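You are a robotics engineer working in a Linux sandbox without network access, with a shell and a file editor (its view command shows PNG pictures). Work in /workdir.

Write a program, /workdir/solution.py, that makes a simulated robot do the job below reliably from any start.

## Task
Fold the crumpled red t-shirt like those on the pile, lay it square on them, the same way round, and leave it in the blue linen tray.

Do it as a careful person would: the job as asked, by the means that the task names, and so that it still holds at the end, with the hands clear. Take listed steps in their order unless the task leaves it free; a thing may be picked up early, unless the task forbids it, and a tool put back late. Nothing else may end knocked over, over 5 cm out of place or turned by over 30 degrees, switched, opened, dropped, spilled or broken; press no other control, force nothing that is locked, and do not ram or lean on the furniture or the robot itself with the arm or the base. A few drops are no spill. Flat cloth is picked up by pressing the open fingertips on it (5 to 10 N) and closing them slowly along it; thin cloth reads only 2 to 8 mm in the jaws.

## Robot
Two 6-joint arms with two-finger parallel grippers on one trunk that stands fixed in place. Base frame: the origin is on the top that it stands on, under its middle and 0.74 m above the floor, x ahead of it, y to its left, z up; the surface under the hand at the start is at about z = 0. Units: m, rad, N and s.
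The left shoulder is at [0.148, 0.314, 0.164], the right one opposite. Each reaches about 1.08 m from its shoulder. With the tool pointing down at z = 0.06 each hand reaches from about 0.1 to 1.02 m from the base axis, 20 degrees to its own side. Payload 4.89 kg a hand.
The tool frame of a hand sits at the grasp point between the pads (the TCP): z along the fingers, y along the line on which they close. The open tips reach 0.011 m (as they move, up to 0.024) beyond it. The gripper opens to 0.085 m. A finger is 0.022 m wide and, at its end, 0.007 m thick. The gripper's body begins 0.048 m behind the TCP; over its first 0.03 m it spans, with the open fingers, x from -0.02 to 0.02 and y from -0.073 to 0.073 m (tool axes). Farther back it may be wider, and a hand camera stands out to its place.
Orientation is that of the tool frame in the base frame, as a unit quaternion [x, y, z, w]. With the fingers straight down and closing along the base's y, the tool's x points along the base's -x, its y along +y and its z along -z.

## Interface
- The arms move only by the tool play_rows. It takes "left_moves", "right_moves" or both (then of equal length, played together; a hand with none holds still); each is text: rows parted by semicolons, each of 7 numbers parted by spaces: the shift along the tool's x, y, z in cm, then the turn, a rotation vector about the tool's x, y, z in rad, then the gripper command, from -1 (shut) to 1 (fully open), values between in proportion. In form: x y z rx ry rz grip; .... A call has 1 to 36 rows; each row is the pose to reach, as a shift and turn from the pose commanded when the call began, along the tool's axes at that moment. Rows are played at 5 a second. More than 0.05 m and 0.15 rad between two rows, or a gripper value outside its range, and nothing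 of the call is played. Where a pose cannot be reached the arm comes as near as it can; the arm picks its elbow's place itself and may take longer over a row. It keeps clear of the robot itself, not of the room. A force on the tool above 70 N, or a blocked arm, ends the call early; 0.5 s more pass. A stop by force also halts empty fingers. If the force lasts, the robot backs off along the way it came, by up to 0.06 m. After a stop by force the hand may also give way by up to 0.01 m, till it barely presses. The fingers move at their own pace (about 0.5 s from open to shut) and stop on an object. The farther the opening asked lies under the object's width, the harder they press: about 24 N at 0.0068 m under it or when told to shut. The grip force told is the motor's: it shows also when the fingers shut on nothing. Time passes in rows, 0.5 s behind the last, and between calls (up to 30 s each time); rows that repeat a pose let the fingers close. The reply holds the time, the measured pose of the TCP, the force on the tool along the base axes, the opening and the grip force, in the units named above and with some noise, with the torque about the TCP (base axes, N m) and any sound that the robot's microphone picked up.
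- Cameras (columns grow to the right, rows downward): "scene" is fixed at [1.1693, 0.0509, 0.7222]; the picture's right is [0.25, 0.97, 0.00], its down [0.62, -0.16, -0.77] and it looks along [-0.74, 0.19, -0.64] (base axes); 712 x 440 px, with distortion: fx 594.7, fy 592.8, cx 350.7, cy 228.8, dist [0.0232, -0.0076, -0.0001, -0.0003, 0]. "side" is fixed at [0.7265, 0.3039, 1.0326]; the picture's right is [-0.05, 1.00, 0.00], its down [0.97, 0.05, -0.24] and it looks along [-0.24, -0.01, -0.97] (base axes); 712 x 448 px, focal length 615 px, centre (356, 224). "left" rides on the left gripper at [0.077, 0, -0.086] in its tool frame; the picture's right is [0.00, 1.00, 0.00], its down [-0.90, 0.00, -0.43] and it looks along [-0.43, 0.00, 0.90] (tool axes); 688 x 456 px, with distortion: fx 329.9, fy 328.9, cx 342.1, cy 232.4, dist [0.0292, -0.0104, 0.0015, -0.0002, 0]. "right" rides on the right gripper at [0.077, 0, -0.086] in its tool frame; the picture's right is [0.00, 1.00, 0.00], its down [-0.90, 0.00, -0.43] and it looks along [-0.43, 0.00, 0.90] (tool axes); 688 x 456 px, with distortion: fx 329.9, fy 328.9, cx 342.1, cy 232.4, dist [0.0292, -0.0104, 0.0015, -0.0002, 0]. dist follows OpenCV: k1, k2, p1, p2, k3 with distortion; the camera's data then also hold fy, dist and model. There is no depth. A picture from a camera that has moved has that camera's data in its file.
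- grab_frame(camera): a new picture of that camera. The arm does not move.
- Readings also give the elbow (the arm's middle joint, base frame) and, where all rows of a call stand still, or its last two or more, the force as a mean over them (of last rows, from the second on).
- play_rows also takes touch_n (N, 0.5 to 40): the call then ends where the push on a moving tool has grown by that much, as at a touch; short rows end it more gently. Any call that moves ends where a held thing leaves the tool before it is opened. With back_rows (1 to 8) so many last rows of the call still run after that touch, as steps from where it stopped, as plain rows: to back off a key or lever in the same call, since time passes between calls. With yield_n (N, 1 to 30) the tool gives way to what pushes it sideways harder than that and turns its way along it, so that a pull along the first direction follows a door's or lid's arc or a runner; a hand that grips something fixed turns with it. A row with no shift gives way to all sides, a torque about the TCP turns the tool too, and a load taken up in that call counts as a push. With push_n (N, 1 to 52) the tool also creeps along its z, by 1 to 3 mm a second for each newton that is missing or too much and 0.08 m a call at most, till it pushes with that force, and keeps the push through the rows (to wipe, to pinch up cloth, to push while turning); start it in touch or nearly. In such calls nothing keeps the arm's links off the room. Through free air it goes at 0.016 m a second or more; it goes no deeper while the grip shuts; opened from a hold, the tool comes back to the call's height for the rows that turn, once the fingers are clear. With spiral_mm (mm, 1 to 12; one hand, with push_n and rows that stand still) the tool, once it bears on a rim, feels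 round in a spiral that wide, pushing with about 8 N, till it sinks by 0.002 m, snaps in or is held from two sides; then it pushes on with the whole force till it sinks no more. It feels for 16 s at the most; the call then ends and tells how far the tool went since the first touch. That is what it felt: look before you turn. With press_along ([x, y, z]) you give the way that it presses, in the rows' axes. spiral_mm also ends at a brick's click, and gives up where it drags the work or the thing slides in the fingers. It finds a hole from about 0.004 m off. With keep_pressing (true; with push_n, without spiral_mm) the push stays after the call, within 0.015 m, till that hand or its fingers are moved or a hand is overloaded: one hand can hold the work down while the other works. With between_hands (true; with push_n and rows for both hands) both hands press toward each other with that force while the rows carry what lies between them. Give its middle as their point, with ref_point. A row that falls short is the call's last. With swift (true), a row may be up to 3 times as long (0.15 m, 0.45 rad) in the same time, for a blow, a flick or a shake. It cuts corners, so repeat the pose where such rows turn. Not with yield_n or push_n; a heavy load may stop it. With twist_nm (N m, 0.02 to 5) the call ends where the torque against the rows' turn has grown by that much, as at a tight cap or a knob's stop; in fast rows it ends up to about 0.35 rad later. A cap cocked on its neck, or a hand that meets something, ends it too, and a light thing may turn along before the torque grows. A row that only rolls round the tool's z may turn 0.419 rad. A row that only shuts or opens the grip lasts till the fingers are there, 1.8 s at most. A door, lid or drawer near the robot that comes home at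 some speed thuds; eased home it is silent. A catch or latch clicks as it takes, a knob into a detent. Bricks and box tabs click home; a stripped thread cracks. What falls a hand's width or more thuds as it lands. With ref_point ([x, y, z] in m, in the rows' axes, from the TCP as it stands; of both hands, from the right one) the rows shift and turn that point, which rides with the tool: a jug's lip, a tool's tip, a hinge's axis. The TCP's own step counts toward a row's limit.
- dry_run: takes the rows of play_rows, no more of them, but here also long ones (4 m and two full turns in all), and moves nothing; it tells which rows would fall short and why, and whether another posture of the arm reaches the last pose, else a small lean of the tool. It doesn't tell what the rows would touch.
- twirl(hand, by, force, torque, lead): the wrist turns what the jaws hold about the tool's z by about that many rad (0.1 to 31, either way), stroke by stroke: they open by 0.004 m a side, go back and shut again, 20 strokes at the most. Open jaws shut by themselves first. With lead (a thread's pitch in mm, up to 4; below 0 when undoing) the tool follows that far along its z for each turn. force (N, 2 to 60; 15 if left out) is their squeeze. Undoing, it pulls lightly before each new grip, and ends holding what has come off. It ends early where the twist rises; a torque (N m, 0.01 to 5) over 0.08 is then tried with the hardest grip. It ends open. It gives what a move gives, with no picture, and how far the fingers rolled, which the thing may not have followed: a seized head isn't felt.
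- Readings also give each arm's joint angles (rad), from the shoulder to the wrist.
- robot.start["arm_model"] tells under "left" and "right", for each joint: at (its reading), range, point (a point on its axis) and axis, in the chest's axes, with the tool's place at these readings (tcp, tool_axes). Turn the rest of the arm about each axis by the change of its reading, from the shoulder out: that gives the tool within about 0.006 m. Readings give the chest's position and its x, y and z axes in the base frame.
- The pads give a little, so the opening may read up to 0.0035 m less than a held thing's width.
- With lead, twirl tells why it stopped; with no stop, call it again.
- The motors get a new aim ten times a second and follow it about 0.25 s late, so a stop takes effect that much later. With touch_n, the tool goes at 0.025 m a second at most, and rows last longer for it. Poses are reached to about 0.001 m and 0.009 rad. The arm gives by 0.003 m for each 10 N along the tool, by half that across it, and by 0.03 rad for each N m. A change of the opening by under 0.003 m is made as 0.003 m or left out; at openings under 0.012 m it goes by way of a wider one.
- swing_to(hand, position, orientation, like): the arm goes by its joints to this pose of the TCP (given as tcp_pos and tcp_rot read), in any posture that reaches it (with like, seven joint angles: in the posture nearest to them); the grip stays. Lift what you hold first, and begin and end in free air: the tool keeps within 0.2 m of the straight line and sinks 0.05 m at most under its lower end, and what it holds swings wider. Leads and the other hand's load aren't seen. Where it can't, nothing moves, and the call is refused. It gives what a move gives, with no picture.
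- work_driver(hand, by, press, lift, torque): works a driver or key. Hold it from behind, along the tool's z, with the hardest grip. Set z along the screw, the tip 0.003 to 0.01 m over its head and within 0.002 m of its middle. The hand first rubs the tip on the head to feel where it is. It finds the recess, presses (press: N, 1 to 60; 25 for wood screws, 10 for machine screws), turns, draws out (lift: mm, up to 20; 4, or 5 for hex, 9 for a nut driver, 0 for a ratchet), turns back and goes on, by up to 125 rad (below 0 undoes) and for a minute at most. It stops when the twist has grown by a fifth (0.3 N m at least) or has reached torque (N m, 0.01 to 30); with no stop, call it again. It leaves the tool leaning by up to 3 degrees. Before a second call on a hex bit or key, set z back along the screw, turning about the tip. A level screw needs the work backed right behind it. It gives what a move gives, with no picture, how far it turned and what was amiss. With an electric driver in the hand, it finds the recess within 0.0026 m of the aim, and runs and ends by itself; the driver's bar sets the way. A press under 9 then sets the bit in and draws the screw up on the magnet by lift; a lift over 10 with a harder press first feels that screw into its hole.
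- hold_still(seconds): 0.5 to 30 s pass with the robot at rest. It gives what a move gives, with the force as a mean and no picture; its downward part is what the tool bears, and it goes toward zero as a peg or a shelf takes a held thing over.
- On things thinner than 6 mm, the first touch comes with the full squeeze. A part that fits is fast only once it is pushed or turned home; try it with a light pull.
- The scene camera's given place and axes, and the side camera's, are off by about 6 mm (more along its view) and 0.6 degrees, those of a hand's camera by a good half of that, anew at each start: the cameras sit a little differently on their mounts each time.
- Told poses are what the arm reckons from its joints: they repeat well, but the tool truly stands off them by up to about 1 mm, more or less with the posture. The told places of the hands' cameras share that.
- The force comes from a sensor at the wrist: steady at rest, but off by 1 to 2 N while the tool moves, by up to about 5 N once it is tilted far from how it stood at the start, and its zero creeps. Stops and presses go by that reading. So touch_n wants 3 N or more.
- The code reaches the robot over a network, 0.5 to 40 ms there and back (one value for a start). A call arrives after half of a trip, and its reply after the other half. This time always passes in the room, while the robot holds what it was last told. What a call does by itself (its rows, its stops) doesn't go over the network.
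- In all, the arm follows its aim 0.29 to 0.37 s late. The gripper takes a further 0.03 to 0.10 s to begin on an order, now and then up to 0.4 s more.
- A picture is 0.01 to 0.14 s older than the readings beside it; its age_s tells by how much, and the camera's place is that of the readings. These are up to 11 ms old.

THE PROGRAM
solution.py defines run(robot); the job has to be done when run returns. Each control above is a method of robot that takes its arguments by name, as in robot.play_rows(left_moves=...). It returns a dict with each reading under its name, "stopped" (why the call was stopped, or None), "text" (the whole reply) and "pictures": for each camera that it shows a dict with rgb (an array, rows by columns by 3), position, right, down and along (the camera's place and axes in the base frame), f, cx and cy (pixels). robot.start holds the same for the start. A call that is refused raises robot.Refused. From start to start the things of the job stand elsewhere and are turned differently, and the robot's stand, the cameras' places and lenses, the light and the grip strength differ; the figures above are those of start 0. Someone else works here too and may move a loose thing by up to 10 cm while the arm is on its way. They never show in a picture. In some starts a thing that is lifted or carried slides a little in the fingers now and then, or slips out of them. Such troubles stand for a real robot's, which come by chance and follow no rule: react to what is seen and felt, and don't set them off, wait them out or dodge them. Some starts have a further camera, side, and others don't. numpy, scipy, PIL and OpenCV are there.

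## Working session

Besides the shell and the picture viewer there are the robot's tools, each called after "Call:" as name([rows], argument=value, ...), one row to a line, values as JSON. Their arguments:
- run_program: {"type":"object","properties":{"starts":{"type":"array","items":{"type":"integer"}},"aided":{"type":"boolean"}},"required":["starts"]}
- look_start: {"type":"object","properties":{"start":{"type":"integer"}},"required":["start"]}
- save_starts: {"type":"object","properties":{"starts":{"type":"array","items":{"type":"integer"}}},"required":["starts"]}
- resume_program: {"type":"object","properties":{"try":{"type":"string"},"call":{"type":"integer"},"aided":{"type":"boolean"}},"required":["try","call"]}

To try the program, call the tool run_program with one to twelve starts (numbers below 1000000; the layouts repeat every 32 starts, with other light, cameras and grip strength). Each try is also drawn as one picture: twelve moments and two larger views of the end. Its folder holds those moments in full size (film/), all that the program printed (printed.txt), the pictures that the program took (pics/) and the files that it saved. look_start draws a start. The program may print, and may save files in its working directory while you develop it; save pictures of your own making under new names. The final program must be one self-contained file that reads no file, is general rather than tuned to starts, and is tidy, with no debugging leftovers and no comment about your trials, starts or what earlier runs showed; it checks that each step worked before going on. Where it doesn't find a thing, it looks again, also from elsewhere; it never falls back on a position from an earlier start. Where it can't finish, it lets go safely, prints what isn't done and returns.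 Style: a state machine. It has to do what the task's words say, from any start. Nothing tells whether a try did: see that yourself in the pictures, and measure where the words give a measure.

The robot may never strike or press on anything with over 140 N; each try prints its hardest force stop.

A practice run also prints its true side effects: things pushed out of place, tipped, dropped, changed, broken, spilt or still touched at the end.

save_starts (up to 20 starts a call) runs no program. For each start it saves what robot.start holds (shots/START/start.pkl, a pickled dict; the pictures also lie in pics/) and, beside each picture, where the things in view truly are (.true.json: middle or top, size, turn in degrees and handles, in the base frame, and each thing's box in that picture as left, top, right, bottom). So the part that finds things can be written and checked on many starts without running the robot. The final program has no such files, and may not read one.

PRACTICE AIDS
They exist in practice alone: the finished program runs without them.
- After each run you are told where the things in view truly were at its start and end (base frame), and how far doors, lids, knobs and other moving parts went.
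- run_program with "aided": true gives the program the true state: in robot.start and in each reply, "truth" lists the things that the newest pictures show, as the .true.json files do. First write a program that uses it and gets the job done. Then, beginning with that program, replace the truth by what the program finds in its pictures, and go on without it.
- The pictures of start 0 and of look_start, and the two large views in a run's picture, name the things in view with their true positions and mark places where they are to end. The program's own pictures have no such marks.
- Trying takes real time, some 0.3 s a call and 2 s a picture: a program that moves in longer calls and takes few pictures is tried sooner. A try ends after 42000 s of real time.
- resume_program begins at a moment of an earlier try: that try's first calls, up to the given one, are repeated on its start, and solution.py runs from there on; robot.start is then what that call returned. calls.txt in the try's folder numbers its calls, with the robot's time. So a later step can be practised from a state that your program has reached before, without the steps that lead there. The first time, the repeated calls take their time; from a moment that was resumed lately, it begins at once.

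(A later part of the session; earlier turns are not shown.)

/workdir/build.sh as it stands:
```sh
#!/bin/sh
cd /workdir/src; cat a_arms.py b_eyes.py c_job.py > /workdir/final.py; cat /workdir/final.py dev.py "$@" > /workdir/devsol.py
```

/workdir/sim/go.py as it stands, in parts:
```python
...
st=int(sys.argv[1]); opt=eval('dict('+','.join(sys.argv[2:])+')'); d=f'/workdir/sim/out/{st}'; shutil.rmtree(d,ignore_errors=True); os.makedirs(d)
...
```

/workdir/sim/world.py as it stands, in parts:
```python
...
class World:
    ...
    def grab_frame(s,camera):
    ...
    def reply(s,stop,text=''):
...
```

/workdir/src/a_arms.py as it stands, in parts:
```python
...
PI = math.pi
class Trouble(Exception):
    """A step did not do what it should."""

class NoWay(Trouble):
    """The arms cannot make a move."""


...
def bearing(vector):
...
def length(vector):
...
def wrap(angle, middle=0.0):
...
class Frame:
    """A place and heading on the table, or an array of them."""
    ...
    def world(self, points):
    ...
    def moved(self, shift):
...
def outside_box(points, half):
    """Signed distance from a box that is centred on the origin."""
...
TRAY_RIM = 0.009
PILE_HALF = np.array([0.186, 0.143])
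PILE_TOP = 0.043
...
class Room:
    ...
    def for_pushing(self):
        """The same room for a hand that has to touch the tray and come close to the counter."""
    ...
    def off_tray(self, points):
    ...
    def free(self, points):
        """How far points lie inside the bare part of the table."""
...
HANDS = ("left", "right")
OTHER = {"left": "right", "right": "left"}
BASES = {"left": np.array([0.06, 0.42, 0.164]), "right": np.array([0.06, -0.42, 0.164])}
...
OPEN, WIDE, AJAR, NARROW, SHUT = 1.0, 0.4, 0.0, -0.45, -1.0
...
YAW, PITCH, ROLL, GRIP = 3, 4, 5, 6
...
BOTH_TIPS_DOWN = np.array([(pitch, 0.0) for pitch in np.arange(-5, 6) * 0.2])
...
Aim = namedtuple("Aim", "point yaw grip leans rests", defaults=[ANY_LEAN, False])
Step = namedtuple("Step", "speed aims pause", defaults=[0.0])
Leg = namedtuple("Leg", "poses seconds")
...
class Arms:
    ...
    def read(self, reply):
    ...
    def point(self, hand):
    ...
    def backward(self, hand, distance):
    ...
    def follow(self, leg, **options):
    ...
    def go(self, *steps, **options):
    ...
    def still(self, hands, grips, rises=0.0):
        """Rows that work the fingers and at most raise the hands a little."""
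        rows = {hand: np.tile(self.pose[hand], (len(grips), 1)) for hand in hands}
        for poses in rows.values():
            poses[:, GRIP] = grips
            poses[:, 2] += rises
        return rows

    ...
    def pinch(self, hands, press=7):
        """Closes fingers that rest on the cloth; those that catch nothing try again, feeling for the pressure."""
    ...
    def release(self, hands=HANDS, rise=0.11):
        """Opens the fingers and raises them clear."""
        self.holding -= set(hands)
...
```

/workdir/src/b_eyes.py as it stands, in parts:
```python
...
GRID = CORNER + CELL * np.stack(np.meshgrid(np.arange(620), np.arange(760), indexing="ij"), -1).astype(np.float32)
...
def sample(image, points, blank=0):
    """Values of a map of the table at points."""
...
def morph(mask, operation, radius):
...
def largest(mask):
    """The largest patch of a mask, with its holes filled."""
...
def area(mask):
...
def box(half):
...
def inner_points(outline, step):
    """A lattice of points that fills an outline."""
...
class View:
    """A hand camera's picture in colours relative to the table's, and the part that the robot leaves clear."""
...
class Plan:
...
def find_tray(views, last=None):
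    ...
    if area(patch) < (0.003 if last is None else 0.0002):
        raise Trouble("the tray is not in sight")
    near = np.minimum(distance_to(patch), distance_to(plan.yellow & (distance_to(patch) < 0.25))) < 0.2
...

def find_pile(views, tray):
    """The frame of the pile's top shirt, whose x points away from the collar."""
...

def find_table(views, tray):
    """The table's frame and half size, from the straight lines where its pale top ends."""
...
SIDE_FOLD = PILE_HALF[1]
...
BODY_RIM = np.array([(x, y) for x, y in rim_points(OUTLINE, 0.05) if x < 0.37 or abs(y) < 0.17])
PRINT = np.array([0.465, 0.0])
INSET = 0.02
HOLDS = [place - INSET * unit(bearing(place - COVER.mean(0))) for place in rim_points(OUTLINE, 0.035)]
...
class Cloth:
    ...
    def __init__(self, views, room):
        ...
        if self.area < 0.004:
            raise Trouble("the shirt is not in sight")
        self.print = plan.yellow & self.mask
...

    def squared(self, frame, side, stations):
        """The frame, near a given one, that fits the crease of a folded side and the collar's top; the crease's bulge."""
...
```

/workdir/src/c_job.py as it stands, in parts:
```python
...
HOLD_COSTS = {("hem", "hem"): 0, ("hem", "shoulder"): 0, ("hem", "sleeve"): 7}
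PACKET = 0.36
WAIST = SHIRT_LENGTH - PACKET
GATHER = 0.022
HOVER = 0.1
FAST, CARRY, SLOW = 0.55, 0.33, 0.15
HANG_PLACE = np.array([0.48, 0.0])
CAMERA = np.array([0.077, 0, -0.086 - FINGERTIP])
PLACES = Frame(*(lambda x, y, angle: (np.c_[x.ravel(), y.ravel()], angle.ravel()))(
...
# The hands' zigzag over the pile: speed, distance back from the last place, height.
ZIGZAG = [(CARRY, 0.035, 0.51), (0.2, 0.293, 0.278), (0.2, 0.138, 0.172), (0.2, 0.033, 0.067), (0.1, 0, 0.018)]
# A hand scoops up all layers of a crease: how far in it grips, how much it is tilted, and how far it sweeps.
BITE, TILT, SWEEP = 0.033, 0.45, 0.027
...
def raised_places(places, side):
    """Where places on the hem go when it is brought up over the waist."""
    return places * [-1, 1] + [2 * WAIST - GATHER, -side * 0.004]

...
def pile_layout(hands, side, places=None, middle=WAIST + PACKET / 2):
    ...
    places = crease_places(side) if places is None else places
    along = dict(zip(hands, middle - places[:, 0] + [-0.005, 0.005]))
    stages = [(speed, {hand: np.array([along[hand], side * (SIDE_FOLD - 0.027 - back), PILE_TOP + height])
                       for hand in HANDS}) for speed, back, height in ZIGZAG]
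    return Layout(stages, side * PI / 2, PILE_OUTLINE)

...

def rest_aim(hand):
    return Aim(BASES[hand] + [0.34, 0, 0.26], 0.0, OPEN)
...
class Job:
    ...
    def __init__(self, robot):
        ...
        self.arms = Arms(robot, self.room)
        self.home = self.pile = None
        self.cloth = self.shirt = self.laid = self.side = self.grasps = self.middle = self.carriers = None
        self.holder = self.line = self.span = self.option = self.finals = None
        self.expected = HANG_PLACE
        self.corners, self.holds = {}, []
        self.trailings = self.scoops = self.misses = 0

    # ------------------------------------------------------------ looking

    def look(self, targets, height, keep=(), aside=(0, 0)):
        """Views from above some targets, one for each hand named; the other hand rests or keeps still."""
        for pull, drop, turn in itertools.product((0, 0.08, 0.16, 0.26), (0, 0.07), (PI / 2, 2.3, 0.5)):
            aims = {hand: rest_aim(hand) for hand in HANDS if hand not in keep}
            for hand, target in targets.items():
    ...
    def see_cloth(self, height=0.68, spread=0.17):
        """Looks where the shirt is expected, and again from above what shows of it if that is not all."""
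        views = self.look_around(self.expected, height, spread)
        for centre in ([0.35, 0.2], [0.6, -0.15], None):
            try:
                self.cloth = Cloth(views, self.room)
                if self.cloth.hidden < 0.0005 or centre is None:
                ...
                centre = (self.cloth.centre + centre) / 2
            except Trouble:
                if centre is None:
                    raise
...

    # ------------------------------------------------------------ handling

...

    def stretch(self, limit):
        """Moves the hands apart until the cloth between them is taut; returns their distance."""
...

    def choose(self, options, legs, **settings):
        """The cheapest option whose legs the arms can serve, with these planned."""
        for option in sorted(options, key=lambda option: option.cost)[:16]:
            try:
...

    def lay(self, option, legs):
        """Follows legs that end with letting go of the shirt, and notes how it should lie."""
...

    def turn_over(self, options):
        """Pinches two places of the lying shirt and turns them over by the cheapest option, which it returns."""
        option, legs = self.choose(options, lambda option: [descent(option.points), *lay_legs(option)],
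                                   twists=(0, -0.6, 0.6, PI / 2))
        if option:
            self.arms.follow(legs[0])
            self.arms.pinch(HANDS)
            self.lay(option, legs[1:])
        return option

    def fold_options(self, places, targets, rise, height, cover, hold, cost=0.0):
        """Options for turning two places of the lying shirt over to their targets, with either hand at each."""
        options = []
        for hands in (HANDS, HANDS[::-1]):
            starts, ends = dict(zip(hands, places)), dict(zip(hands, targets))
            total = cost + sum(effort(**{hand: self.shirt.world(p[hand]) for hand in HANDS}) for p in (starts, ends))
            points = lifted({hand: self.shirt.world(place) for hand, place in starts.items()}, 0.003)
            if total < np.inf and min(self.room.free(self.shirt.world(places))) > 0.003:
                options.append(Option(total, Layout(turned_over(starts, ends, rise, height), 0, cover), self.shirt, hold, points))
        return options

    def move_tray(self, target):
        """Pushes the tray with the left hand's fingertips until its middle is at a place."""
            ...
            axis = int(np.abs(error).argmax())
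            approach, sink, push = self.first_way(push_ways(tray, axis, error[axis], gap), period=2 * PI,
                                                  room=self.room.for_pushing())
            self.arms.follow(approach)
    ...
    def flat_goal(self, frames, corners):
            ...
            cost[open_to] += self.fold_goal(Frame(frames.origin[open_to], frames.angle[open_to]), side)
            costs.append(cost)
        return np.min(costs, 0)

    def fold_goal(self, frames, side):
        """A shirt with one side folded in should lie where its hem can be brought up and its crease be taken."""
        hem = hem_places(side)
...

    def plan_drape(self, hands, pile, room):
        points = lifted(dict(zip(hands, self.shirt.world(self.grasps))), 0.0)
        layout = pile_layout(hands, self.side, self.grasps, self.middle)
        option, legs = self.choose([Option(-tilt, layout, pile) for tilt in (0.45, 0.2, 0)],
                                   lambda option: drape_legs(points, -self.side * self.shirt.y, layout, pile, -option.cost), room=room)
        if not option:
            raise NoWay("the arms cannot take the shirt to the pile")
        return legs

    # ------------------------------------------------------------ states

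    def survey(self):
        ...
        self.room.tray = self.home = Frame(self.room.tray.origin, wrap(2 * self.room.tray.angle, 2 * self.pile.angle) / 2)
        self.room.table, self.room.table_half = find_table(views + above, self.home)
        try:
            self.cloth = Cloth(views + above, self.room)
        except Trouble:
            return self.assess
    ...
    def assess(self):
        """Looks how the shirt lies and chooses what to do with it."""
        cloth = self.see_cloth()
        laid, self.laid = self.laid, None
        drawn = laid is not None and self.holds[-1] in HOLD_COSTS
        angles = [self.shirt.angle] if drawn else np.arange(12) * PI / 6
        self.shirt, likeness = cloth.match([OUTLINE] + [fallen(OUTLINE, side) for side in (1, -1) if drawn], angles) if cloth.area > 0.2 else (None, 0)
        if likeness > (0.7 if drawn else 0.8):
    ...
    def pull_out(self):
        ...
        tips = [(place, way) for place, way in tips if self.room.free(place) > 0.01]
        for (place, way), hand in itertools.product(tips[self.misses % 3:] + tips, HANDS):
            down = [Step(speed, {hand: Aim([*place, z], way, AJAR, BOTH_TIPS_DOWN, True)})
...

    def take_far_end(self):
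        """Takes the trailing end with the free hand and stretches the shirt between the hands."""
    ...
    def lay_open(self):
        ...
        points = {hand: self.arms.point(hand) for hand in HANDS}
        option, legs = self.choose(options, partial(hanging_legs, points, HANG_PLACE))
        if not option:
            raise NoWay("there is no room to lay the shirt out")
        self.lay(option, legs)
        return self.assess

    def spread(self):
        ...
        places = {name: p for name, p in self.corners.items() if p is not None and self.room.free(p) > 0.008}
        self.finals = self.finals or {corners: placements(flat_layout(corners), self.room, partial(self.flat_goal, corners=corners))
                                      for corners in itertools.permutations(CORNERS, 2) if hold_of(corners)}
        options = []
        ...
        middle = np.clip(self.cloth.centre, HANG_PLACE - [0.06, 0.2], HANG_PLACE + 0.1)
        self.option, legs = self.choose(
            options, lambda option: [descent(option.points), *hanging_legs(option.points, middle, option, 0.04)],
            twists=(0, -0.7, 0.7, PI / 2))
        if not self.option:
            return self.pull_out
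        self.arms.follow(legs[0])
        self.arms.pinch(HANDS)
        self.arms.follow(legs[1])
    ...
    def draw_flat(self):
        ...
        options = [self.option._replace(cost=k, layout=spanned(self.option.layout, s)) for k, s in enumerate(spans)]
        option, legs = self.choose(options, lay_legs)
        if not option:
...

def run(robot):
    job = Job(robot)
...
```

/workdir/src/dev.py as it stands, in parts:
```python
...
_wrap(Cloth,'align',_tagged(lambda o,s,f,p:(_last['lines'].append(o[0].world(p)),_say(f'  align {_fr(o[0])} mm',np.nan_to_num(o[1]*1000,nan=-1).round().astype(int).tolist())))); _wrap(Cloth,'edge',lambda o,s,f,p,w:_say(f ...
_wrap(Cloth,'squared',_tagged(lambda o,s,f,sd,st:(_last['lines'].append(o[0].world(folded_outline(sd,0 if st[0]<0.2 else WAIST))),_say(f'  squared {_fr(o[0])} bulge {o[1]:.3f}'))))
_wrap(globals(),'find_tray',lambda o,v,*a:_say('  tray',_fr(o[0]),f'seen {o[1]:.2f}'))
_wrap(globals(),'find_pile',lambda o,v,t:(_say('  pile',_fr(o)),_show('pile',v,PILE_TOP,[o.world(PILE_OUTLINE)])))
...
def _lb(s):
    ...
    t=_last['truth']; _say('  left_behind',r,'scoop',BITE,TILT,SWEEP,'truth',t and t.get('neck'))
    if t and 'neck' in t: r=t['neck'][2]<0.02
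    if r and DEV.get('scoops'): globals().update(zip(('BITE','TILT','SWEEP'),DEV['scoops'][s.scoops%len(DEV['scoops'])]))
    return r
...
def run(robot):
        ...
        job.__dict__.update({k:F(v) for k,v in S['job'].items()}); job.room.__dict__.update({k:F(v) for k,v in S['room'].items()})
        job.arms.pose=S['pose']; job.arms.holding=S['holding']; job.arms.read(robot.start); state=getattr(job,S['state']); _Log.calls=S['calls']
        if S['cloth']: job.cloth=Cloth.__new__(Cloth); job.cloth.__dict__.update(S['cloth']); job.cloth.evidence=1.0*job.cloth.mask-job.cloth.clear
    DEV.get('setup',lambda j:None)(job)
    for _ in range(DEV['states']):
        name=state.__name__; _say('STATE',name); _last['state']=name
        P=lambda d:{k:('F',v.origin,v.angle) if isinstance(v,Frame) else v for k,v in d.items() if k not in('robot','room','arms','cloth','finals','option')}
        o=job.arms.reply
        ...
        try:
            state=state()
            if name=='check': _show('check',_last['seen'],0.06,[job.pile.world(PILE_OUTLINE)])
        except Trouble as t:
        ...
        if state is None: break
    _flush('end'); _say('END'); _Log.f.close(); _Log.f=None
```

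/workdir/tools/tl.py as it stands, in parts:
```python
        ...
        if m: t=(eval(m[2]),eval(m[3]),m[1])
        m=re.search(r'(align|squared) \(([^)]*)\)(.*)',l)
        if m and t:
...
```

```bash
cd /workdir; rm -rf src_v3; cp -r src src_v3; cat > /tmp/ed.py <<'EOF'
import re
def sub(f,a,b,n=1):
    s=open(f).read(); assert s.count(a)>=1,(f,a); assert n!=1 or s.count(a)==1,(f,a,s.count(a)); open(f,'w').write(s.replace(a,b))
def between(f,a,b,new):
    s=open(f).read(); i=s.index(a); j=s.index(b,i) if b else len(s); open(f,'w').write(s[:i]+new+s[j:])
A,B,C,D=('/workdir/src/'+n for n in('a_arms.py','b_eyes.py','c_job.py','dev.py'))
EOF
cat > /tmp/e1.py <<'EOF'
exec(open('/tmp/ed.py').read())
sub(A,'''        """Rows that work the fingers and at most raise the hands a little."""
        rows = {hand: np.tile(self.pose[hand], (len(grips), 1)) for hand in hands}
        for poses in rows.values():
            poses[:, GRIP] = grips
            poses[:, 2] += rises
''','''        """Rows that work the fingers and at most draw the hands back a little."""
        rows = {hand: np.tile(self.pose[hand], (len(grips), 1)) for hand in hands}
        for hand, poses in rows.items():
            poses[:, GRIP] = grips
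            poses[:, :3] += np.outer(rises, self.backward(hand, 1))
''')
sub(A,'"""Opens the fingers and raises them clear."""','"""Opens the fingers and draws them clear."""')
sub(B,'''def find_pile(views, tray):''','''def tray_strays(views, room):
    """Whether the tray's rim shows beside the place where it was last seen."""
    beside = np.abs(room.off_tray(GRID) - 0.075) < 0.055
    return area(Plan(views, TRAY_RIM).blue & beside & (room.free(GRID) > 0.01)) > 0.0006


def find_pile(views, tray):''')
sub(B,'''def find_table(views, tray):''','''def packet_flaws(views, pile):
    """How the shirt on the pile differs from those under it, each as a share of what is allowed."""
    plan = Plan(views, PILE_TOP + 0.012)
    local = pile.local(GRID)
    outside = outside_box(local, PILE_HALF)
    top = largest(morph(plan.red & (outside < 0.06), cv2.MORPH_OPEN, 0.005))
    mark = plan.yellow & top
    if not 0.6 < area(mark) / PRINT_AREA < 1.4:
        return {"print hidden": np.inf}
    along, across = np.abs(local[mark].mean(0) - PILE_PRINT)
    return {"sticking out": outside[top].max() / 0.018, "off the middle": across / 0.02, "too far along": along / 0.03}


def find_table(views, tray):''')
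sub(B,"PRINT = np.array([0.465, 0.0])\n","PRINT, PILE_PRINT, PRINT_AREA = np.array([0.465, 0.0]), np.array([0.012, 0.0]), 0.0032\nCOLLAR = np.array([0.636, 0.0])\n")
between(B,"    def squared(self, frame, side, stations):",None,'''    def straightened(self, frame, side):
        """The frame, turned about the collar, in which one side of the flat shirt is as far out as it should be."""
        excess = self.edge(frame, (0.3, 0), (0, side)) - HALF_OUTLINE[0, 1]
        return Frame(frame.world(COLLAR), frame.angle - side * math.atan2(excess, COLLAR[0] - 0.3)).moved(-COLLAR)

    def squared(self, frame, side, stations):
        """The frame, near a given one, that fits the crease of a folded side and the collar's top."""
        slope, width = np.polyfit(stations, [self.edge(frame, (x, 0), (0, side)) for x in stations], 1)
        frame = Frame(frame.world([0, side * (width - SIDE_FOLD)]), frame.angle + side * math.atan(slope))
        top = 0.55 + max(self.edge(frame, (0.55, y), (1, 0)) for y in (0.08, 0.06, -0.06, -0.08))
        return frame.moved([top - SHIRT_LENGTH, 0])
''')
sub(C,"PACKET = 0.36\n","PACKET = 0.368\n")
sub(C,"ZIGZAG = [(CARRY, 0.035, 0.51), (0.2, 0.293, 0.278), (0.2, 0.138, 0.172), (0.2, 0.033, 0.067), (0.1, 0, 0.018)]\n",
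"ZIGZAG = [(CARRY, 0.055, 0.51), (0.2, 0.313, 0.298), (0.2, 0.15, 0.18), (0.2, 0.033, 0.067), (0.1, 0, 0.018)]\n"
"# How far inside the pile's edge the hands end: the one at the shoulder, and the one at the waist.\nLAST_INSETS = (0.006, 0.02)\n")
sub(C,"return places * [-1, 1] + [2 * WAIST - GATHER, -side * 0.004]","return places * [-1, 1] + [2 * WAIST - GATHER, 0] - [[0, side * 0.014], [0, 0]]")
sub(C,'''    along = dict(zip(hands, middle - places[:, 0] + [-0.005, 0.005]))
    stages = [(speed, {hand: np.array([along[hand], side * (SIDE_FOLD - 0.027 - back), PILE_TOP + height])
                       for hand in HANDS}) for speed, back, height in ZIGZAG]
''','''    along = middle - places[:, 0] + [-0.005, 0.005]
    stages = [(speed, {hand: np.array([x, side * (SIDE_FOLD - inset - back), PILE_TOP + height])
                       for hand, x, inset in zip(hands, along, LAST_INSETS)}) for speed, back, height in ZIGZAG]
''')
sub(C,'''def rest_aim(hand):''','''def reach_steps(hand, place, yaw, height):
    """Steps that bring one hand's open fingers down on a place, while the other hand goes to rest."""
    steps = [Step(speed, {hand: Aim([*place, height + rise], yaw, AJAR, BOTH_TIPS_DOWN, True)})
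             for speed, rise in [(FAST, 0.15), (0.25, 0.027), (0.08, 0)]]
    steps[0].aims[OTHER[hand]] = rest_aim(OTHER[hand])
    return steps


def swing_steps(hand, points, yaw, pause=0.0):
    """Steps that take one holding hand through points, while the other hand goes to rest."""
    steps = [Step(CARRY, {hand: Aim(point, yaw, SHUT)}) for point in points]
    return [Step(CARRY, {**steps[0].aims, OTHER[hand]: rest_aim(OTHER[hand])}, pause), *steps[1:]]


def rest_aim(hand):''')
between(C,"        self.home = self.pile = None","    # ------------------------------------------------------------ looking",'''        self.home = self.pile = None
        self.cloth = self.shirt = self.laid = self.side = self.grasps = self.middle = self.carriers = None
        self.holder = self.line = self.span = self.option = self.finals = None
        self.expected = HANG_PLACE
        self.corners, self.holds, self.tried = {}, [], []
        self.trailings = self.scoops = self.drapes = self.misses = 0
        self.restart = self.survey
        self.undone = {"folded": "the shirt is not folded on the pile"}

    def late(self, seconds):
        return self.arms.reply["clock"] - self.robot.start["clock"] > seconds

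''')
sub(C,'''        views = self.look_around(self.expected, height, spread)
        for centre''','''        views = self.look_around(self.expected, height, spread)
        if tray_strays(views, self.room):
            self.follow_tray()
        for centre''')
between(C,"    # ------------------------------------------------------------ handling","    def stretch(self",'''    def follow_tray(self):
        """Finds the tray again; if someone else has moved it, it belongs where they put it."""
        before = self.room.tray
        views = self.see_tray()
        tray = self.room.tray
        if length(tray.origin - before.origin) > 0.025:
            self.home, self.pile = (Frame(tray.world(before.local(frame.origin)), frame.angle + tray.angle - before.angle)
                                    for frame in (self.home, self.pile))
        return views

    # ------------------------------------------------------------ handling

    def first(self, choices, legs, **settings):
        """The first of some choices whose legs the arms can serve, with these planned."""
        for choice in choices:
            try:
                return choice, self.arms.plan(*legs(choice), **settings)[1]
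            except NoWay:
                continue
        raise NoWay("the arms cannot make the move")

    def choose(self, options, legs, **settings):
        """The cheapest option whose legs the arms can serve, with these planned."""
        return self.first(sorted(options, key=lambda option: option.cost)[:16], legs, **settings)

    def easiest(self, ways, **settings):
        """The one of some ways to make a move, each given as legs of steps, that strains the arms least, planned."""
        def cost(legs):
            try:
                return self.arms.plan(*legs, **settings)[0]
            except NoWay:
                return np.inf

        return self.arms.plan(*min(ways, key=cost), **settings)[1]

''')
between(C,"    def choose(self, options, legs, **settings):\n        \"\"\"The cheapest option whose legs the arms can serve, with these planned.\"\"\"\n        for option in","    def lay(self","")
between(C,"    def turn_over(self","    def move_tray(self",'''    def turn_over(self, options):
        """Pinches two places of the lying shirt and turns them over by the cheapest option, which it returns."""
        option, legs = self.choose(options, lambda option: [descent(option.points), *lay_legs(option)],
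                                   twists=(0, -0.6, 0.6, PI / 2))
        self.arms.follow(legs[0])
        self.arms.pinch(HANDS)
        self.lay(option, legs[1:])
        return option

    def fold_options(self, shirt, places, targets, arc, cover, hold, cost=0.0):
        """Options for turning two places of the lying shirt over to their targets, with either hand at each."""
        options = []
        for hands in (HANDS, HANDS[::-1]):
            starts, ends = dict(zip(hands, places)), dict(zip(hands, targets))
            total = cost + sum(effort(**{hand: shirt.world(p[hand]) for hand in HANDS}) for p in (starts, ends))
            points = lifted({hand: shirt.world(place) for hand, place in starts.items()}, 0.003)
            if total < np.inf and min(self.room.free(shirt.world(places))) > 0.003:
                options.append(Option(total, Layout(turned_over(starts, ends, *arc), 0, cover), shirt, hold, points))
        return options

''')
sub(C,'''self.first_way(push_ways(tray, axis, error[axis], gap), period=2 * PI,
                                                  room''','''self.easiest(push_ways(tray, axis, error[axis], gap), period=2 * PI,
                                                room''')
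sub(C,'''            costs.append(cost)
        return np.min(costs, 0)
''','''            costs.append(cost)
        again = sum((length(frames.world(PRINT) - old.world(PRINT)) < 0.1) & (np.abs(wrap(frames.angle - old.angle)) < 0.3)
                    for old in self.tried)
        return np.min(costs, 0) + 0.7 * again ** 2
''')
between(C,"    def plan_drape(self","    # ------------------------------------------------------------ states",'''    def plan_drape(self, hands, pile, room):
        points = lifted(dict(zip(hands, self.shirt.world(self.grasps))), 0.0)
        legs = partial(drape_legs, points, -self.side * self.shirt.y, pile_layout(hands, self.side, self.grasps, self.middle), pile)
        return self.first((0.45, 0.2, 0), legs, twists=(0, -0.25, 0.25, -0.45, 0.45), room=room)[1]

    def tray_away(self):
        return length(self.room.tray.origin - self.home.origin) > 0.032

''')
sub(C,'''self.home)
        try:
            self.cloth = Cloth(views + above''','''self.home)
        self.restart = self.assess
        try:
            self.cloth = Cloth(views + above''')
sub(C,'''        cloth = self.see_cloth()
        laid, self.laid''','''        try:
            cloth = self.see_cloth()
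        except Unseen:
            return self.take_back
        laid, self.laid''')
sub(B,'raise Trouble("the shirt is not in sight")','raise Unseen("the shirt is not in sight")')
sub(B,'raise Trouble("the tray is not in sight")','raise Unseen("the tray is not in sight")')
sub(C,'''            except Trouble:
                if centre is None:''','''            except Unseen:
                if centre is None:''')
sub(C,'''        except Trouble:
            views +=''','''        except Unseen:
            views +=''')
sub(C,'''        except Trouble:
            return self.assess''','''        except Unseen:
            return self.assess''')
sub(A,'''class NoWay(Trouble):''','''class Unseen(Trouble):
    """A thing is not in the pictures."""


class NoWay(Trouble):''')
between(C,"        for (place, way), hand in itertools.product(tips[","    def take_far_end",'''
        def legs(choice):
            (place, way), hand = choice
            return reach_steps(hand, place, way, 0.003), swing_steps(hand, [[*(place + self.cloth.centre) / 2, 0.3]], way)

        (_, self.holder), (approach, rise) = self.first(itertools.product(tips[self.misses % 3:] + tips, HANDS), legs,
                                                        twists=(0, -0.5, 0.5, -1, 1))
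        self.arms.follow(approach)
        self.arms.pinch([self.holder])
        self.arms.follow(rise)
        self.trailings = 0
        return self.put_down if self.tray_away() else self.trail

    def trail(self):
        """Hangs the shirt from one hand and trails it on the table, so that its lowest corner ends farthest off."""
        hand = self.holder

        def legs(line):
            points = [[*line.world([x, 0]), z] for x, z in [(-0.08, 0.82), (0.3, 0.52), (0.6, 0.3), (0.7, 0.27)]]
            return [swing_steps(hand, points, bearing(line.world([0.3, 0]) - BASES[hand][:2]), 0.6)]

        self.line, (leg,) = self.first(trail_lines(hand, self.room), legs, twists=(0, -0.8, 0.8, PI / 2), loose=[hand])
        self.arms.follow(leg)
        self.trailings += 1
        return self.take_far_end

''')
sub(C,'''        option, legs = self.choose(options, partial(hanging_legs, points, HANG_PLACE))
        if not option:
            raise NoWay("there is no room to lay the shirt out")
        self.lay(option, legs)
''','''        self.lay(*self.choose(options, partial(hanging_legs, points, HANG_PLACE)))
''')
sub(C,'''self.finals = self.finals or {corners: placements(flat_layout(corners), self.room, partial(self.flat_goal, corners=corners))
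                                      for''','''self.finals = {corners: placements(flat_layout(corners), self.room, partial(self.flat_goal, corners=corners))
                       for''')
sub(C,'''        self.option, legs = self.choose(
            options, lambda option: [descent(option.points), *hanging_legs(option.points, middle, option, 0.04)],
            twists=(0, -0.7, 0.7, PI / 2))
        if not self.option:
            return self.pull_out
''','''        try:
            self.option, legs = self.choose(
                options, lambda option: [descent(option.points), *hanging_legs(option.points, middle, option, 0.04)],
                twists=(0, -0.7, 0.7, PI / 2))
        except NoWay:
            return self.pull_out
''')
between(C,"        option, legs = self.choose(options, lay_legs)",None,'''        self.lay(*self.choose(options, lay_legs))
        self.tried.append(self.shirt)
        return self.assess

    def fold_side(self):
        """Folds one side in over the back, by its hem corner and its sleeve."""
        options = []
        for side in (1, -1):
            places = [self.corners[kind, side] for kind in ("hem", "sleeve")]
            if all(place is not None for place in places) and side * self.shirt.local(places[1])[1] > 0.29:
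                shirt = self.cloth.straightened(self.shirt, side)
                places = shirt.local(places)
                cost = self.fold_goal(Frame([shirt.origin], np.array([shirt.angle])), side)[0]
                options += self.fold_options(shirt, places, folded_places(places, side), (0.27, 0.012),
                                             folded_outline(side, 0), side, cost)
        try:
            self.side = self.turn_over(options).hold
        except NoWay:
            return self.spread
        return self.fold_hem

    def fold_hem(self):
        """Checks the folded side, and brings the hem up to the shoulders."""
        cloth, side = self.see_cloth(), self.side
        outline = folded_outline(side, 0)
        shirt, likeness = cloth.match([outline, fallen(outline, -side)], [self.shirt.angle])
        self.shirt = shirt = cloth.squared(shirt, side, (0.06, 0.18, 0.3, 0.42, 0.54))
        self.corners = {name: cloth.grasp_near(shirt.world(place), shirt.angle + way, 0.12)
                        for name, (place, way) in CORNERS.items() if name[1] != side}
        if likeness < 0.85 or cloth.face_up or cloth.lettered:
            return self.spread
        places = hem_places(side)
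        places[1, 1] = -side * min(cloth.edge(shirt, (0.07, 0), (0, -side)) - 0.025, 0.2)
        places[:, 0] = [0.12 - cloth.edge(shirt, (0.12, y), (-1, 0)) + INSET for y in places[:, 1]]
        try:
            self.turn_over(self.fold_options(shirt, places, raised_places(places, side), (0.3, 0.018),
                                             folded_outline(side, WAIST), "waist"))
        except NoWay:
            return self.spread
        self.scoops = 0
        return self.measure

    def measure(self):
        """Checks the half folded shirt and finds the places to take it by."""
        cloth, side = self.see_cloth(0.55, 0.13), self.side
        outline = folded_outline(side, WAIST)
        shirt, likeness = cloth.match([outline, fallen(outline, -side)], [self.shirt.angle])
        if likeness < 0.8:
            raise Trouble("the hem is not folded up neatly")
        self.shirt = shirt = cloth.squared(shirt, side, (0.36, 0.42, 0.48, 0.54))
        waists = [0.45 - cloth.edge(shirt, (0.45, side * y), (-1, 0)) for y in (0.1, -0.1)]
        self.grasps = crease_places(side)
        self.grasps[:, 0] = max(shirt.local(self.laid), key=lambda p: side * p[1])[0] + 0.008, waists[0] + 0.035
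        self.grasps[:, 1] += [side * (cloth.edge(shirt, (x, 0), (0, side)) - SIDE_FOLD) for x in self.grasps[:, 0]]
        self.middle = (SHIRT_LENGTH + np.mean(waists)) / 2
        return self.fetch_tray

    def fetch_tray(self):
        """Brings the tray to a place where both hands can drape the shirt on its pile."""
        self.follow_tray()
        ways, costs = self.docks(self.shirt, self.side)
        room = copy.copy(self.room)
        for k in np.argsort(costs[:, 0])[:min(np.isfinite(costs).sum(), 10)]:
            room.tray, self.carriers = ways[k]
            try:
                self.plan_drape(self.carriers, room.tray, room)
            except NoWay:
                continue
            self.pile = find_pile(self.move_tray(room.tray.origin), self.room.tray)
            return self.drape
        self.tried += [self.shirt] * 2
        raise NoWay("the arms cannot take the shirt to the pile")

    def drape(self):
        """Lifts the shirt by its folded side and lets it down on the pile in a zigzag that tucks the other side under."""
        arms = self.arms
        approach, peel, *legs = self.plan_drape(self.carriers, self.pile, self.room)
        arms.follow(approach)
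        arms.pinch(HANDS, 4)
        arms.follow(peel)
        if self.left_behind() and self.scoops < 3:
            self.scoops += 1
            arms.follow(Leg(peel.poses[::-1] + 0.006 * np.eye(7)[2], peel.seconds[-1] - peel.seconds[::-1]))
            arms.release()
            return self.measure
        self.lay(Option(0, Layout([], 0, PILE_OUTLINE), self.pile, "crease"), legs)
        self.drapes += 1
        self.restart = self.check
        return self.check

    def left_behind(self):
        """Whether cloth still lies where the shoulder was before the folded side was peeled off the table."""
        hand = self.carriers[0]
        plan = Plan([View(self.robot.grab_frame(camera=hand)["pictures"][hand], hand, self.arms)], 0.006)
        spot = self.shirt.world(inner_points(box([0.04, 0.02]), 0.005) + [0.56, self.side * 0.11])
        return sample(plan.red, spot).mean() > 0.5 * sample(plan.seen, spot).mean()

    def check(self):
        """Looks whether the shirt lies square on the pile; if not, and while there is time, it is folded anew."""
        flaws = packet_flaws(self.follow_tray(), self.pile)
        worst = max(flaws, key=flaws.get)
        if flaws[worst] < 0.9 + 0.1 * self.drapes:
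            del self.undone["folded"]
        elif self.late(LAST_ROUND):
            self.undone["folded"] = f"the shirt lies on the pile, but {worst}"
        else:
            print(f"check: {worst}")
            self.restart = self.assess
            return self.take_back
        return self.finish

    def take_back(self):
        """Feels for the shirt on the pile, pinches it and lifts it off."""
        arms = self.arms
        spots = np.roll([(-0.1, -0.08), (0.0, 0.0), (0.1, 0.08), (0.1, -0.08), (-0.1, 0.08)], -self.misses, 0)

        def legs(choice):
            place, hand = choice
            down = reach_steps(hand, place, self.pile.angle, PILE_TOP + 0.05)
            sink = Step(0.1, {hand: down[-1].aims[hand]._replace(point=[*place, PILE_TOP + 0.003])})
            return down, [sink], swing_steps(hand, [[*place, 0.3]], self.pile.angle)

        (_, hand), (approach, sink, rise) = self.first(itertools.product(self.pile.world(spots), HANDS), legs,
                                                       room=self.room.for_pushing())
        arms.follow(approach)
        arms.follow(sink, touch_n=4)
        arms.pinch([hand])
        arms.follow(rise)
        return self.put_down

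    def put_down(self):
        """Lets the shirt down in a heap where the table has the most room."""
        arms = self.arms
        hand = max(arms.holding, key=lambda holder: arms.point(holder)[2])
        if len(arms.holding) > 1:
            arms.release([OTHER[hand]], rise=0)
        places = np.unique(PLACES.origin, axis=0)
        cost = reach_effort(hand, places, 0.6) + length(places - HANG_PLACE) - 20 * np.minimum(self.room.free(places), 0.25)

        def legs(choice):
            place, height = choice
            above = arms.point(hand)[:2] + 0.2 * (place - arms.point(hand)[:2])
            return [swing_steps(hand, [[*above, height], [*place, height], [*place, 0.14]], arms.pose[hand][YAW])]

        (self.expected, _), (leg,) = self.first(itertools.product(places[np.argsort(cost)[:40:8]], (0.72, 0.55, 0.4)), legs,
                                                twists=(0, -0.8, 0.8, PI / 2), loose=[hand])
        arms.follow(leg)
        arms.release([hand])
        return self.make_room if self.restart == self.assess else self.restart

    def make_room(self):
        """Pushes the tray out of the way of the spreading."""
        if self.tray_away():
            self.follow_tray()
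            self.move_tray(self.home.origin)
        return self.assess

    def finish(self):
        """Puts the tray back and takes the hands away."""
        self.restart = self.finish
        if self.home is not None and length(self.room.tray.origin - self.home.origin) > 0.022:
            self.undone["tray"] = "the tray is not back in its place"
            self.move_tray(self.home.origin)
        self.undone.pop("tray", None)
        self.arms.go(Step(FAST, {hand: rest_aim(hand) for hand in HANDS}), period=2 * PI)

    def recover(self):
        """Puts down what the hands still hold and begins again with a look."""
        arms = self.arms
        self.laid = None
        if self.misses <= PATIENCE and any(arms.point(hand)[2] > 0.15 for hand in arms.holding):
            return self.put_down
        arms.release()
        return self.restart

    def step(self, state):
        """Runs a state and returns the next one, or nothing once the job has ended."""
        if state in (self.survey, self.assess, self.check) and (self.late(TIME_LIMIT) or self.misses >= PATIENCE):
            return self.finish
        try:
            return state()
        except Exception as trouble:
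            print(f"{state.__name__}: {trouble}")
            self.misses += 1
            return self.recover if self.misses < PATIENCE + 5 else None


def run(robot):
    job = Job(robot)
    state = job.survey
    while state:
        state = job.step(state)
    print("not done: " + "; ".join(job.undone.values()) if job.undone else "the shirt lies folded on the pile")
''')
sub(C,"HOVER = 0.1\n","HOVER = 0.1\n# The robot's seconds after which no new round is begun, and after which the job is given up; troubles put up with.\nLAST_ROUND, TIME_LIMIT, PATIENCE = 750, 1100, 20\n")
# dev wrapper
sub(D,"_last['lines'].append(o[0].world(folded_outline(sd,0 if st[0]<0.2 else WAIST))),_say(f'  squared {_fr(o[0])} bulge {o[1]:.3f}')","_last['lines'].append(o.world(folded_outline(sd,0 if st[0]<0.2 else WAIST))),_say(f'  squared {_fr(o)} side {sd}')")
sub(D,"_wrap(globals(),'find_tray'","_wrap(Cloth,'straightened',lambda o,s,f,sd:_say(f'  straight {_fr(o)} side {sd}')); _wrap(globals(),'packet_flaws',lambda o,v,p:_say('  flaws',{k:round(float(x),2) for k,x in o.items()})); _wrap(globals(),'tray_strays',lambda o,v,r:o and _say('  TRAY STRAYS'))\n_wrap(globals(),'find_tray'")
sub(D,"    if t and 'neck' in t: r=t['neck'][2]<0.02\n","")
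sub(D,"if k not in('robot','room','arms','cloth','finals','option')}","if k not in('robot','room','arms','cloth','finals','option','restart','tried')}")
sub(D,"state=getattr(job,S['state']); _Log.calls","job.restart=job.assess; state=getattr(job,S['state']); _Log.calls")
between(D,"        try:\n            state=state()","    _flush('end')",'''        if name==DEV.get('stop2') and name in seen: break
        seen.add(name); m=job.misses; state=job.step(state)
        if name=='check':
            _show('check',_last['seen'],0.06,[job.pile.world(PILE_OUTLINE)])
            if DEV.get('redo') and state==job.finish and DEV['redo'](job,robot): job.undone['folded']='x'; job.restart=job.assess; state=job.take_back; DEV.update(redo=None,stop='pull_out')
        if state is None or job.misses>DEV['max_miss']: break
''')
sub(D,"    DEV.get('setup',lambda j:None)(job)\n","    DEV.get('setup',lambda j:None)(job); seen=set()\n")
sub(D,"def run(robot):","def print(*a):\n    import sys; e=sys.exc_info()[1]; _say('TROUBLE',*a)\n    if e is not None and not isinstance(e,Trouble): _say(_tb.format_exc())\ndef run(robot):")
EOF
python3 /tmp/e1.py && sed -i 's/(align|squared)/(align|squared|straight)/' tools/tl.py && ./build.sh && cat > /tmp/t.py <<'EOF'
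import sys,glob,pickle,re,cv2,numpy as np
sys.path.insert(0,'/workdir'); import final as F
def view(f):
    pic,clear=pickle.load(open(f[:-4]+'.pkl','rb')); pic['rgb']=cv2.imread(f)[:,:,::-1]; clear=cv2.imdecode(clear,0)
    v=F.View.__new__(F.View); v.picture=pic; rgb=cv2.GaussianBlur(pic['rgb'].astype(np.float32),(0,0),0.7); p=rgb[clear>0][::7]
    lo,hi=np.percentile(p.min(1),[80,95]); v.layers=np.dstack([rgb/p[(p.min(1)>=lo)&(p.min(1)<=hi)].mean(0),clear]).astype(np.float32); return v
if __name__=='__main__':
  for run,a,b in(('0','r100_fetch_tray0','r116_finish0'),('21','r088_fetch_tray0','r104_finish0'),('3','r080_fetch_tray0','r096_finish0')):
    d=f'/workdir/runs/012_start{run}/'; log=open(d+'log.txt').read(); p=re.findall(r'pile \(([^)]*)\)',log)[-1].split(','); pile=F.Frame([float(p[0]),float(p[1])],np.radians(float(p[2])))
    for f in(a,b): v=[view(d+f+'.jpg')]; print(run,f,F.packet_flaws(v,pile),F.area(F.Plan(v,0.055).yellow))
EOF
cp /tmp/t.py tools/vw.py; python3 /tmp/t.py; time sim/many.sh "states=24 max_miss=3 'flat=(0.5,-0.06,-100,-1)' 'redo=lambda*a:1'" 3 7
```

```text
0 r100_fetch_tray0 {'sticking out': np.float64(-0.2635185539546966), 'off the middle': np.float64(0.16562679676936812), 'too far along': np.float64(0.03298403268295122)} 0.0024187500000000003
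0 r116_finish0 {'sticking out': np.float64(0.9723655146628939), 'off the middle': np.float64(1.5356312257800249), 'too far along': np.float64(0.05113775821862342)} 0.0028875000000000003
21 r088_fetch_tray0 {'sticking out': np.float64(-0.26256849125396353), 'off the middle': np.float64(0.19740040422276905), 'too far along': np.float64(0.09573459365299584)} 0.00230625
21 r104_finish0 {'sticking out': np.float64(0.41975027014228317), 'off the middle': np.float64(1.0980549745941517), 'too far along': np.float64(0.13580450102454536)} 0.0028125000000000003
3 r080_fetch_tray0 {'sticking out': np.float64(-0.3606552909247456), 'off the middle': np.float64(0.19618599382392582), 'too far along': np.float64(0.04646478587297451)} 0.0023
3 r096_finish0 {'sticking out': np.float64(0.24242322365104457), 'off the middle': np.float64(2.0732699828352263), 'too far along': np.float64(0.20205775395722506)} 0.0027937500000000002
3 46s t=102 (np.False_, 'tray 0.014 edges(near far right left) [ 22.1 -29.8  73.  -73.5] fill 0.00 neck [-0.367 -0.815  0.029] up False top 0.055') []
   survey assess spread draw_flat assess fold_side fold_hem measure fetch_tray drape check take_back put_down make_room assess pull_out
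7 48s t=124 (np.False_, 'tray 0.000 edges(near far right left) [-29.2  18.9  78.5 -52.8] fill 0.07 neck [ 0.124 -0.902  0.436] up True top 0.680') []
   survey assess spread draw_flat assess fold_side spread draw_flat assess fold_side spread draw_flat assess spread draw_flat assess fold_side spread draw_flat assess spread draw_flat assess spread
real	0m49.304s
user	1m33.572s
sys	0m1.978s
```

```bash
cd /workdir; sed -i 's/np.array(\[0.012, 0.0\]), 0.0032/np.array([0.012, 0.0]), 0.0028/' src/b_eyes.py; grep -v " play " sim/out/7/log.txt | cut -c1-260 | head -50; grep "flaws" sim/out/3/log.txt; rm -f view/o.jpg; python3 tools/dm.py 3 560 sim/out/7/d0[3-8]*.jpg; sed -n 150,260p sim/world.py
```

```text
    0s t=  0.0 #0 STATE survey
    1s t=  1.7 #3   tray (0.548,0.481,178.8) seen 0.93
    2s t=  3.4 #5   tray (0.548,0.482,-1.2) seen 1.00
    2s t=  3.4 #5   pile (0.546,0.483,358.9)
    2s t=  3.4 #5   table (0.332,0.083,359.9) [0.462, 0.589]
    3s t=  3.4 #5   cloth area 0.323 hidden 0.0000 up True letters True at [0.497, -0.052]
    3s t=  3.4 #5 STATE assess
    3s t=  5.1 #8   cloth area 0.321 hidden 0.0000 up True letters True at [0.497, -0.052]
    4s t=  5.1 #8   match (0.554,0.273,260.3) iou 0.998
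    4s t=  5.1 #8   align (0.553,0.276,260.3) mm [10, 4, 4, 3, 6, 5, 5, 5, 6, 4, 3, 3, 2, 2, 2, 3, 3, 3, 8, 7, 9, 3, 2, 4, 3, 5, 8, 4, 4, 5, 5, 6, 6, 5, 7, 7]
    4s t=  5.1 #8 STATE spread
    7s t= 14.0 #11 STATE draw_flat
    8s t= 20.9 #14 STATE assess
    9s t= 23.6 #17   cloth area 0.288 hidden 0.0000 up False letters False at [0.368, -0.03]
    9s t= 23.6 #17   match (0.463,0.284,-109.9) iou 0.924
    9s t= 23.6 #17   align (0.471,0.291,-110.3) mm [30, 15, 15, 14, 14, 18, 21, 21, 18, 2, 3, 2, 3, 2, 2, 3, 3, 3, 12, 4, 3, 2, 3, 6, 19, 36, 55, 30, -1, -1, 19, 20, 23, 23, 24, 23]
    9s t= 23.6 #17 STATE fold_side
    9s t= 23.6 #17   edge from [0.3, 0.0] way (0, 1): 0.219
    9s t= 23.6 #17   straight (0.445,0.300,-107.9) side 1
    9s t= 23.6 #17 STATE spread
   13s t= 32.3 #20 STATE draw_flat
   14s t= 39.2 #23 STATE assess
   15s t= 41.9 #26   cloth area 0.286 hidden 0.0000 up False letters False at [0.352, -0.007]
   15s t= 41.9 #26   match (0.442,0.311,-109.0) iou 0.924
   15s t= 41.9 #26   align (0.434,0.320,-108.6) mm [34, 12, 8, 4, 2, 6, 11, 13, 11, 2, 2, 4, 3, 2, 3, 2, 3, 2, 24, 21, 21, 21, 21, 21, 29, 50, 65, 30, 21, -1, -1, -1, 20, 24, 28, 31]
   15s t= 41.9 #26 STATE fold_side
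   15s t= 41.9 #26   edge from [0.3, 0.0] way (0, 1): 0.226
   15s t= 41.9 #26   straight (0.421,0.324,-107.4) side 1
   15s t= 41.9 #26 STATE spread
   18s t= 50.2 #29 STATE draw_flat
   20s t= 57.1 #32 STATE assess
   21s t= 58.6 #35   cloth area 0.272 hidden 0.0000 up True letters True at [0.468, -0.108]
   21s t= 58.6 #35   match (0.404,0.206,-79.6) iou 0.890
   21s t= 58.6 #35   align (0.380,0.220,-77.5) mm [60, 33, 14, 3, 3, 2, 10, 16, 16, 11, 7, 6, 2, 4, 6, 2, 3, 2, 18, 22, 24, 26, 26, 31, 37, 55, 69, 33, 23, 22, 23, 25, 31, 38, 43, 49]
   21s t= 58.6 #35 STATE spread
   24s t= 67.6 #38 STATE draw_flat
   26s t= 74.3 #41 STATE assess
   27s t= 76.6 #44   cloth area 0.270 hidden 0.0003 up False letters False at [0.382, -0.134]
   27s t= 76.6 #44   match (0.041,-0.077,-14.0) iou 0.880
   27s t= 76.6 #44   align (0.023,-0.076,-13.5) mm [71, 38, 25, 9, 4, 3, 3, 2, 3, 7, 2, 3, 3, 3, 7, 3, 3, 9, 13, 11, 8, 21, 47, -1, -1, -1, -1, -1, 79, 54, 49, 48, 45, 40, 46, 55]
   27s t= 76.6 #44 STATE fold_side
   27s t= 76.6 #44   edge from [0.3, 0.0] way (0, 1): 0.236
   27s t= 76.6 #44   straight (0.025,-0.070,-14.0) side 1
   27s t= 76.6 #44 STATE spread
   31s t= 85.9 #47 STATE draw_flat
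   32s t= 92.8 #50 STATE assess
   33s t= 95.7 #53   cloth area 0.265 hidden 0.0000 up True letters True at [0.47, -0.115]
   33s t= 95.7 #53   match (0.372,0.199,-74.7) iou 0.865
   33s t= 95.7 #53   align (0.383,0.225,-76.7) mm [101, 71, 48, 28, 27, 32, 33, 29, 21, 3, 4, 3, 2, 2, 3, 3, 3, 2, 4, 2, 2, 3, 14, 32, 56, 70, 91, 62, 43, 35, 31, 30, 33, 41, 52, 70]
   33s t= 95.7 #53 STATE spread
   27s t= 73.5 #49   flaws {'sticking out': 0.92, 'off the middle': 0.82, 'too far along': 0.75}
            FH[:]=0; K['step'](ms); s.busy=getattr(s,'busy',0)+ms/1000
            for k,h in enumerate(H): s.F[h]+=0.3*(-FH[k,:3]*(0.16/C.N)/C.DT/(ms/1000)*-1-s.F[h])
        return lost
    def check(s,h,p,R):
        S,sl,q=arm(h,p,R)
        if sl<0 or abs(q['q6'])>3.05 or q['q3']>2.86 or q['s5']<0.17 or q['r']<0.15: s.note(f"unreach {h} {np.round(p,2)} {sl:.3f} "+' '.join(f'{a}={b:.2f}' for a,b in q.items()))
        body=S[S[:,3]>0.029][8:]
        for i,(c,ax,hh,_,_) in enumerate(s.boxes):
            d=(np.linalg.norm(np.maximum(np.abs((body[:,:3]-c)@ax.T)-hh,0),axis=1)-body[:,3]).min()
            if d<0: s.note(f'HIT box{i} {h} {d:.3f} at {np.round(p,2)}')
        d=np.hypot(S[:,0]+0.1*S[:,2],S[:,1])-S[:,3]-0.03
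        if d.min()<0: s.note(f'HIT mast {h} {d.min():.3f}')
        t=p+R.apply([0,0,0.022])
        if t[2]<s.ground(t)-0.008 and s.g[h]<0.3: s.note(f'HIT tips {h} {t[2]-s.ground(t):.3f}')
        return S
    def hold_still(s,seconds):
        for k in range(int(seconds/0.02)): s.tick()
        return s.reply(None)
    def play_rows(s,left_moves=None,right_moves=None,swift=False,touch_n=None,push_n=None,**kw):
        path={}
        if push_n:
            for h,m in zip(H,(left_moves,right_moves)):
                if m: z=s.R[h].apply([0,0,1]); t=s.p[h]+0.022*z; s.p[h]=s.p[h]+z*(s.ground(t)+0.001-t[2])/z[2]
        for h,m in zip(H,(left_moves,right_moves)):
            if not m: continue
            r=np.array([[float(x) for x in l.split()] for l in m.split(';')]); P=np.vstack([s.p[h],s.p[h]+s.R[h].apply(r[:,:3]/100)]); R=s.R[h]*Rot.from_rotvec(np.vstack([[0,0,0],r[:,3:6]])); f=3 if swift else 1
            if len(r)>36 or np.linalg.norm(np.diff(P,axis=0),axis=1).max()>0.05*f or (R[:-1].inv()*R[1:]).magnitude().max()>0.15*f or np.abs(r[:,6]).max()>1: raise s.Refused('rows')
            path[h]=(P,R,r[:,6]); n=len(r)
        for k in range(1,n+1):
            d=apart(*[s.check(h,*((path[h][0][k],path[h][1][k]) if h in path else (s.p[h],s.R[h]))) for h in H])
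            if d<0: s.note(f'HIT arms {d:.3f}')
        dur=np.full(n,0.2)
        if touch_n: dur=np.maximum(dur,np.max([np.linalg.norm(np.diff(P,axis=0),axis=1) for P,_,_ in path.values()],0)/0.025)
        ts=np.r_[0,np.cumsum(dur)]; sl={h:Slerp(ts,path[h][1]) for h in path}; end=ts[-1]; t=0; stop=None; F0={h:s.F[h].copy() for h in H}; kern=np.linspace(0.1,0.46,10)
        while t<end+0.5:
            t+=0.02; tt=np.clip(t-kern,0,end)
            for h,(P,R,g) in path.items():
                s.p[h]=np.array([np.interp(tt,ts,P[:,j]).mean() for j in range(3)]); s.R[h]=sl[h](tt.mean().clip(0,ts[-1]))
                s.g[h]=g[min(n-1,max(0,int(np.searchsorted(ts,min(max(t-0.08,0),end)))-1))]
            if s.tick() and not stop: stop='the held thing left the tool'; end=min(end,t)
            if touch_n and not stop and any(np.linalg.norm(s.F[h]-F0[h])>touch_n for h in path): stop='touch'; end=min(end,t)
            if s.out and s.t-getattr(s,'shot',-9)>getattr(s,'every',2.0): s.shot=s.t; s.film(getattr(s,'tag',''))
        return s.reply(stop)
    def verdict(s):
        q=(X[:,:3]-s.pile)@s.pa.T; lo,hi=q.min(0),q.max(0); e=np.r_[-0.186-lo[0],hi[0]-0.186,-0.143-lo[1],hi[1]-0.143]*100
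        m=np.zeros((500,500),np.uint8)
        for t in (q[tri,:2]*500+250).round().astype('i4'): cv2.fillConvexPoly(m,t,1)
        fill=m.sum()/250000/np.prod((hi-lo)[:2]); neck=q[np.argmin(np.linalg.norm(UV-[0,0.632],axis=1))]
        d=np.argmin(np.linalg.norm(UV[tri].mean(1)-[0,0.465],axis=1)); up=np.cross(q[tri[d,1]]-q[tri[d,0]],q[tri[d,2]]-q[tri[d,0]])[2]>0
        ok=np.abs(e).max()<2.5 and abs(e[0]+e[1])<2.5 and abs(e[2]+e[3])<2.5 and fill>0.87 and up and neck[0]<-0.14 and abs(neck[1])<0.03 and hi[2]<0.1
        ok=ok and np.linalg.norm(s.pile-s.home)<0.05
        return ok,f"tray {np.linalg.norm(s.pile-s.home):.3f} edges(near far right left) {e.round(1)} fill {fill:.2f} neck {neck.round(3)} up {up} top {hi[2]:.3f}"
    def save(s,name,cols=5):
        f=s.frames+[np.zeros_like(s.frames[0])]*(-len(s.frames)%cols)
        cv2.imwrite(name,np.vstack([np.hstack(f[i:i+cols]) for i in range(0,len(f),cols)])[:,:,::-1],[1,85])
```

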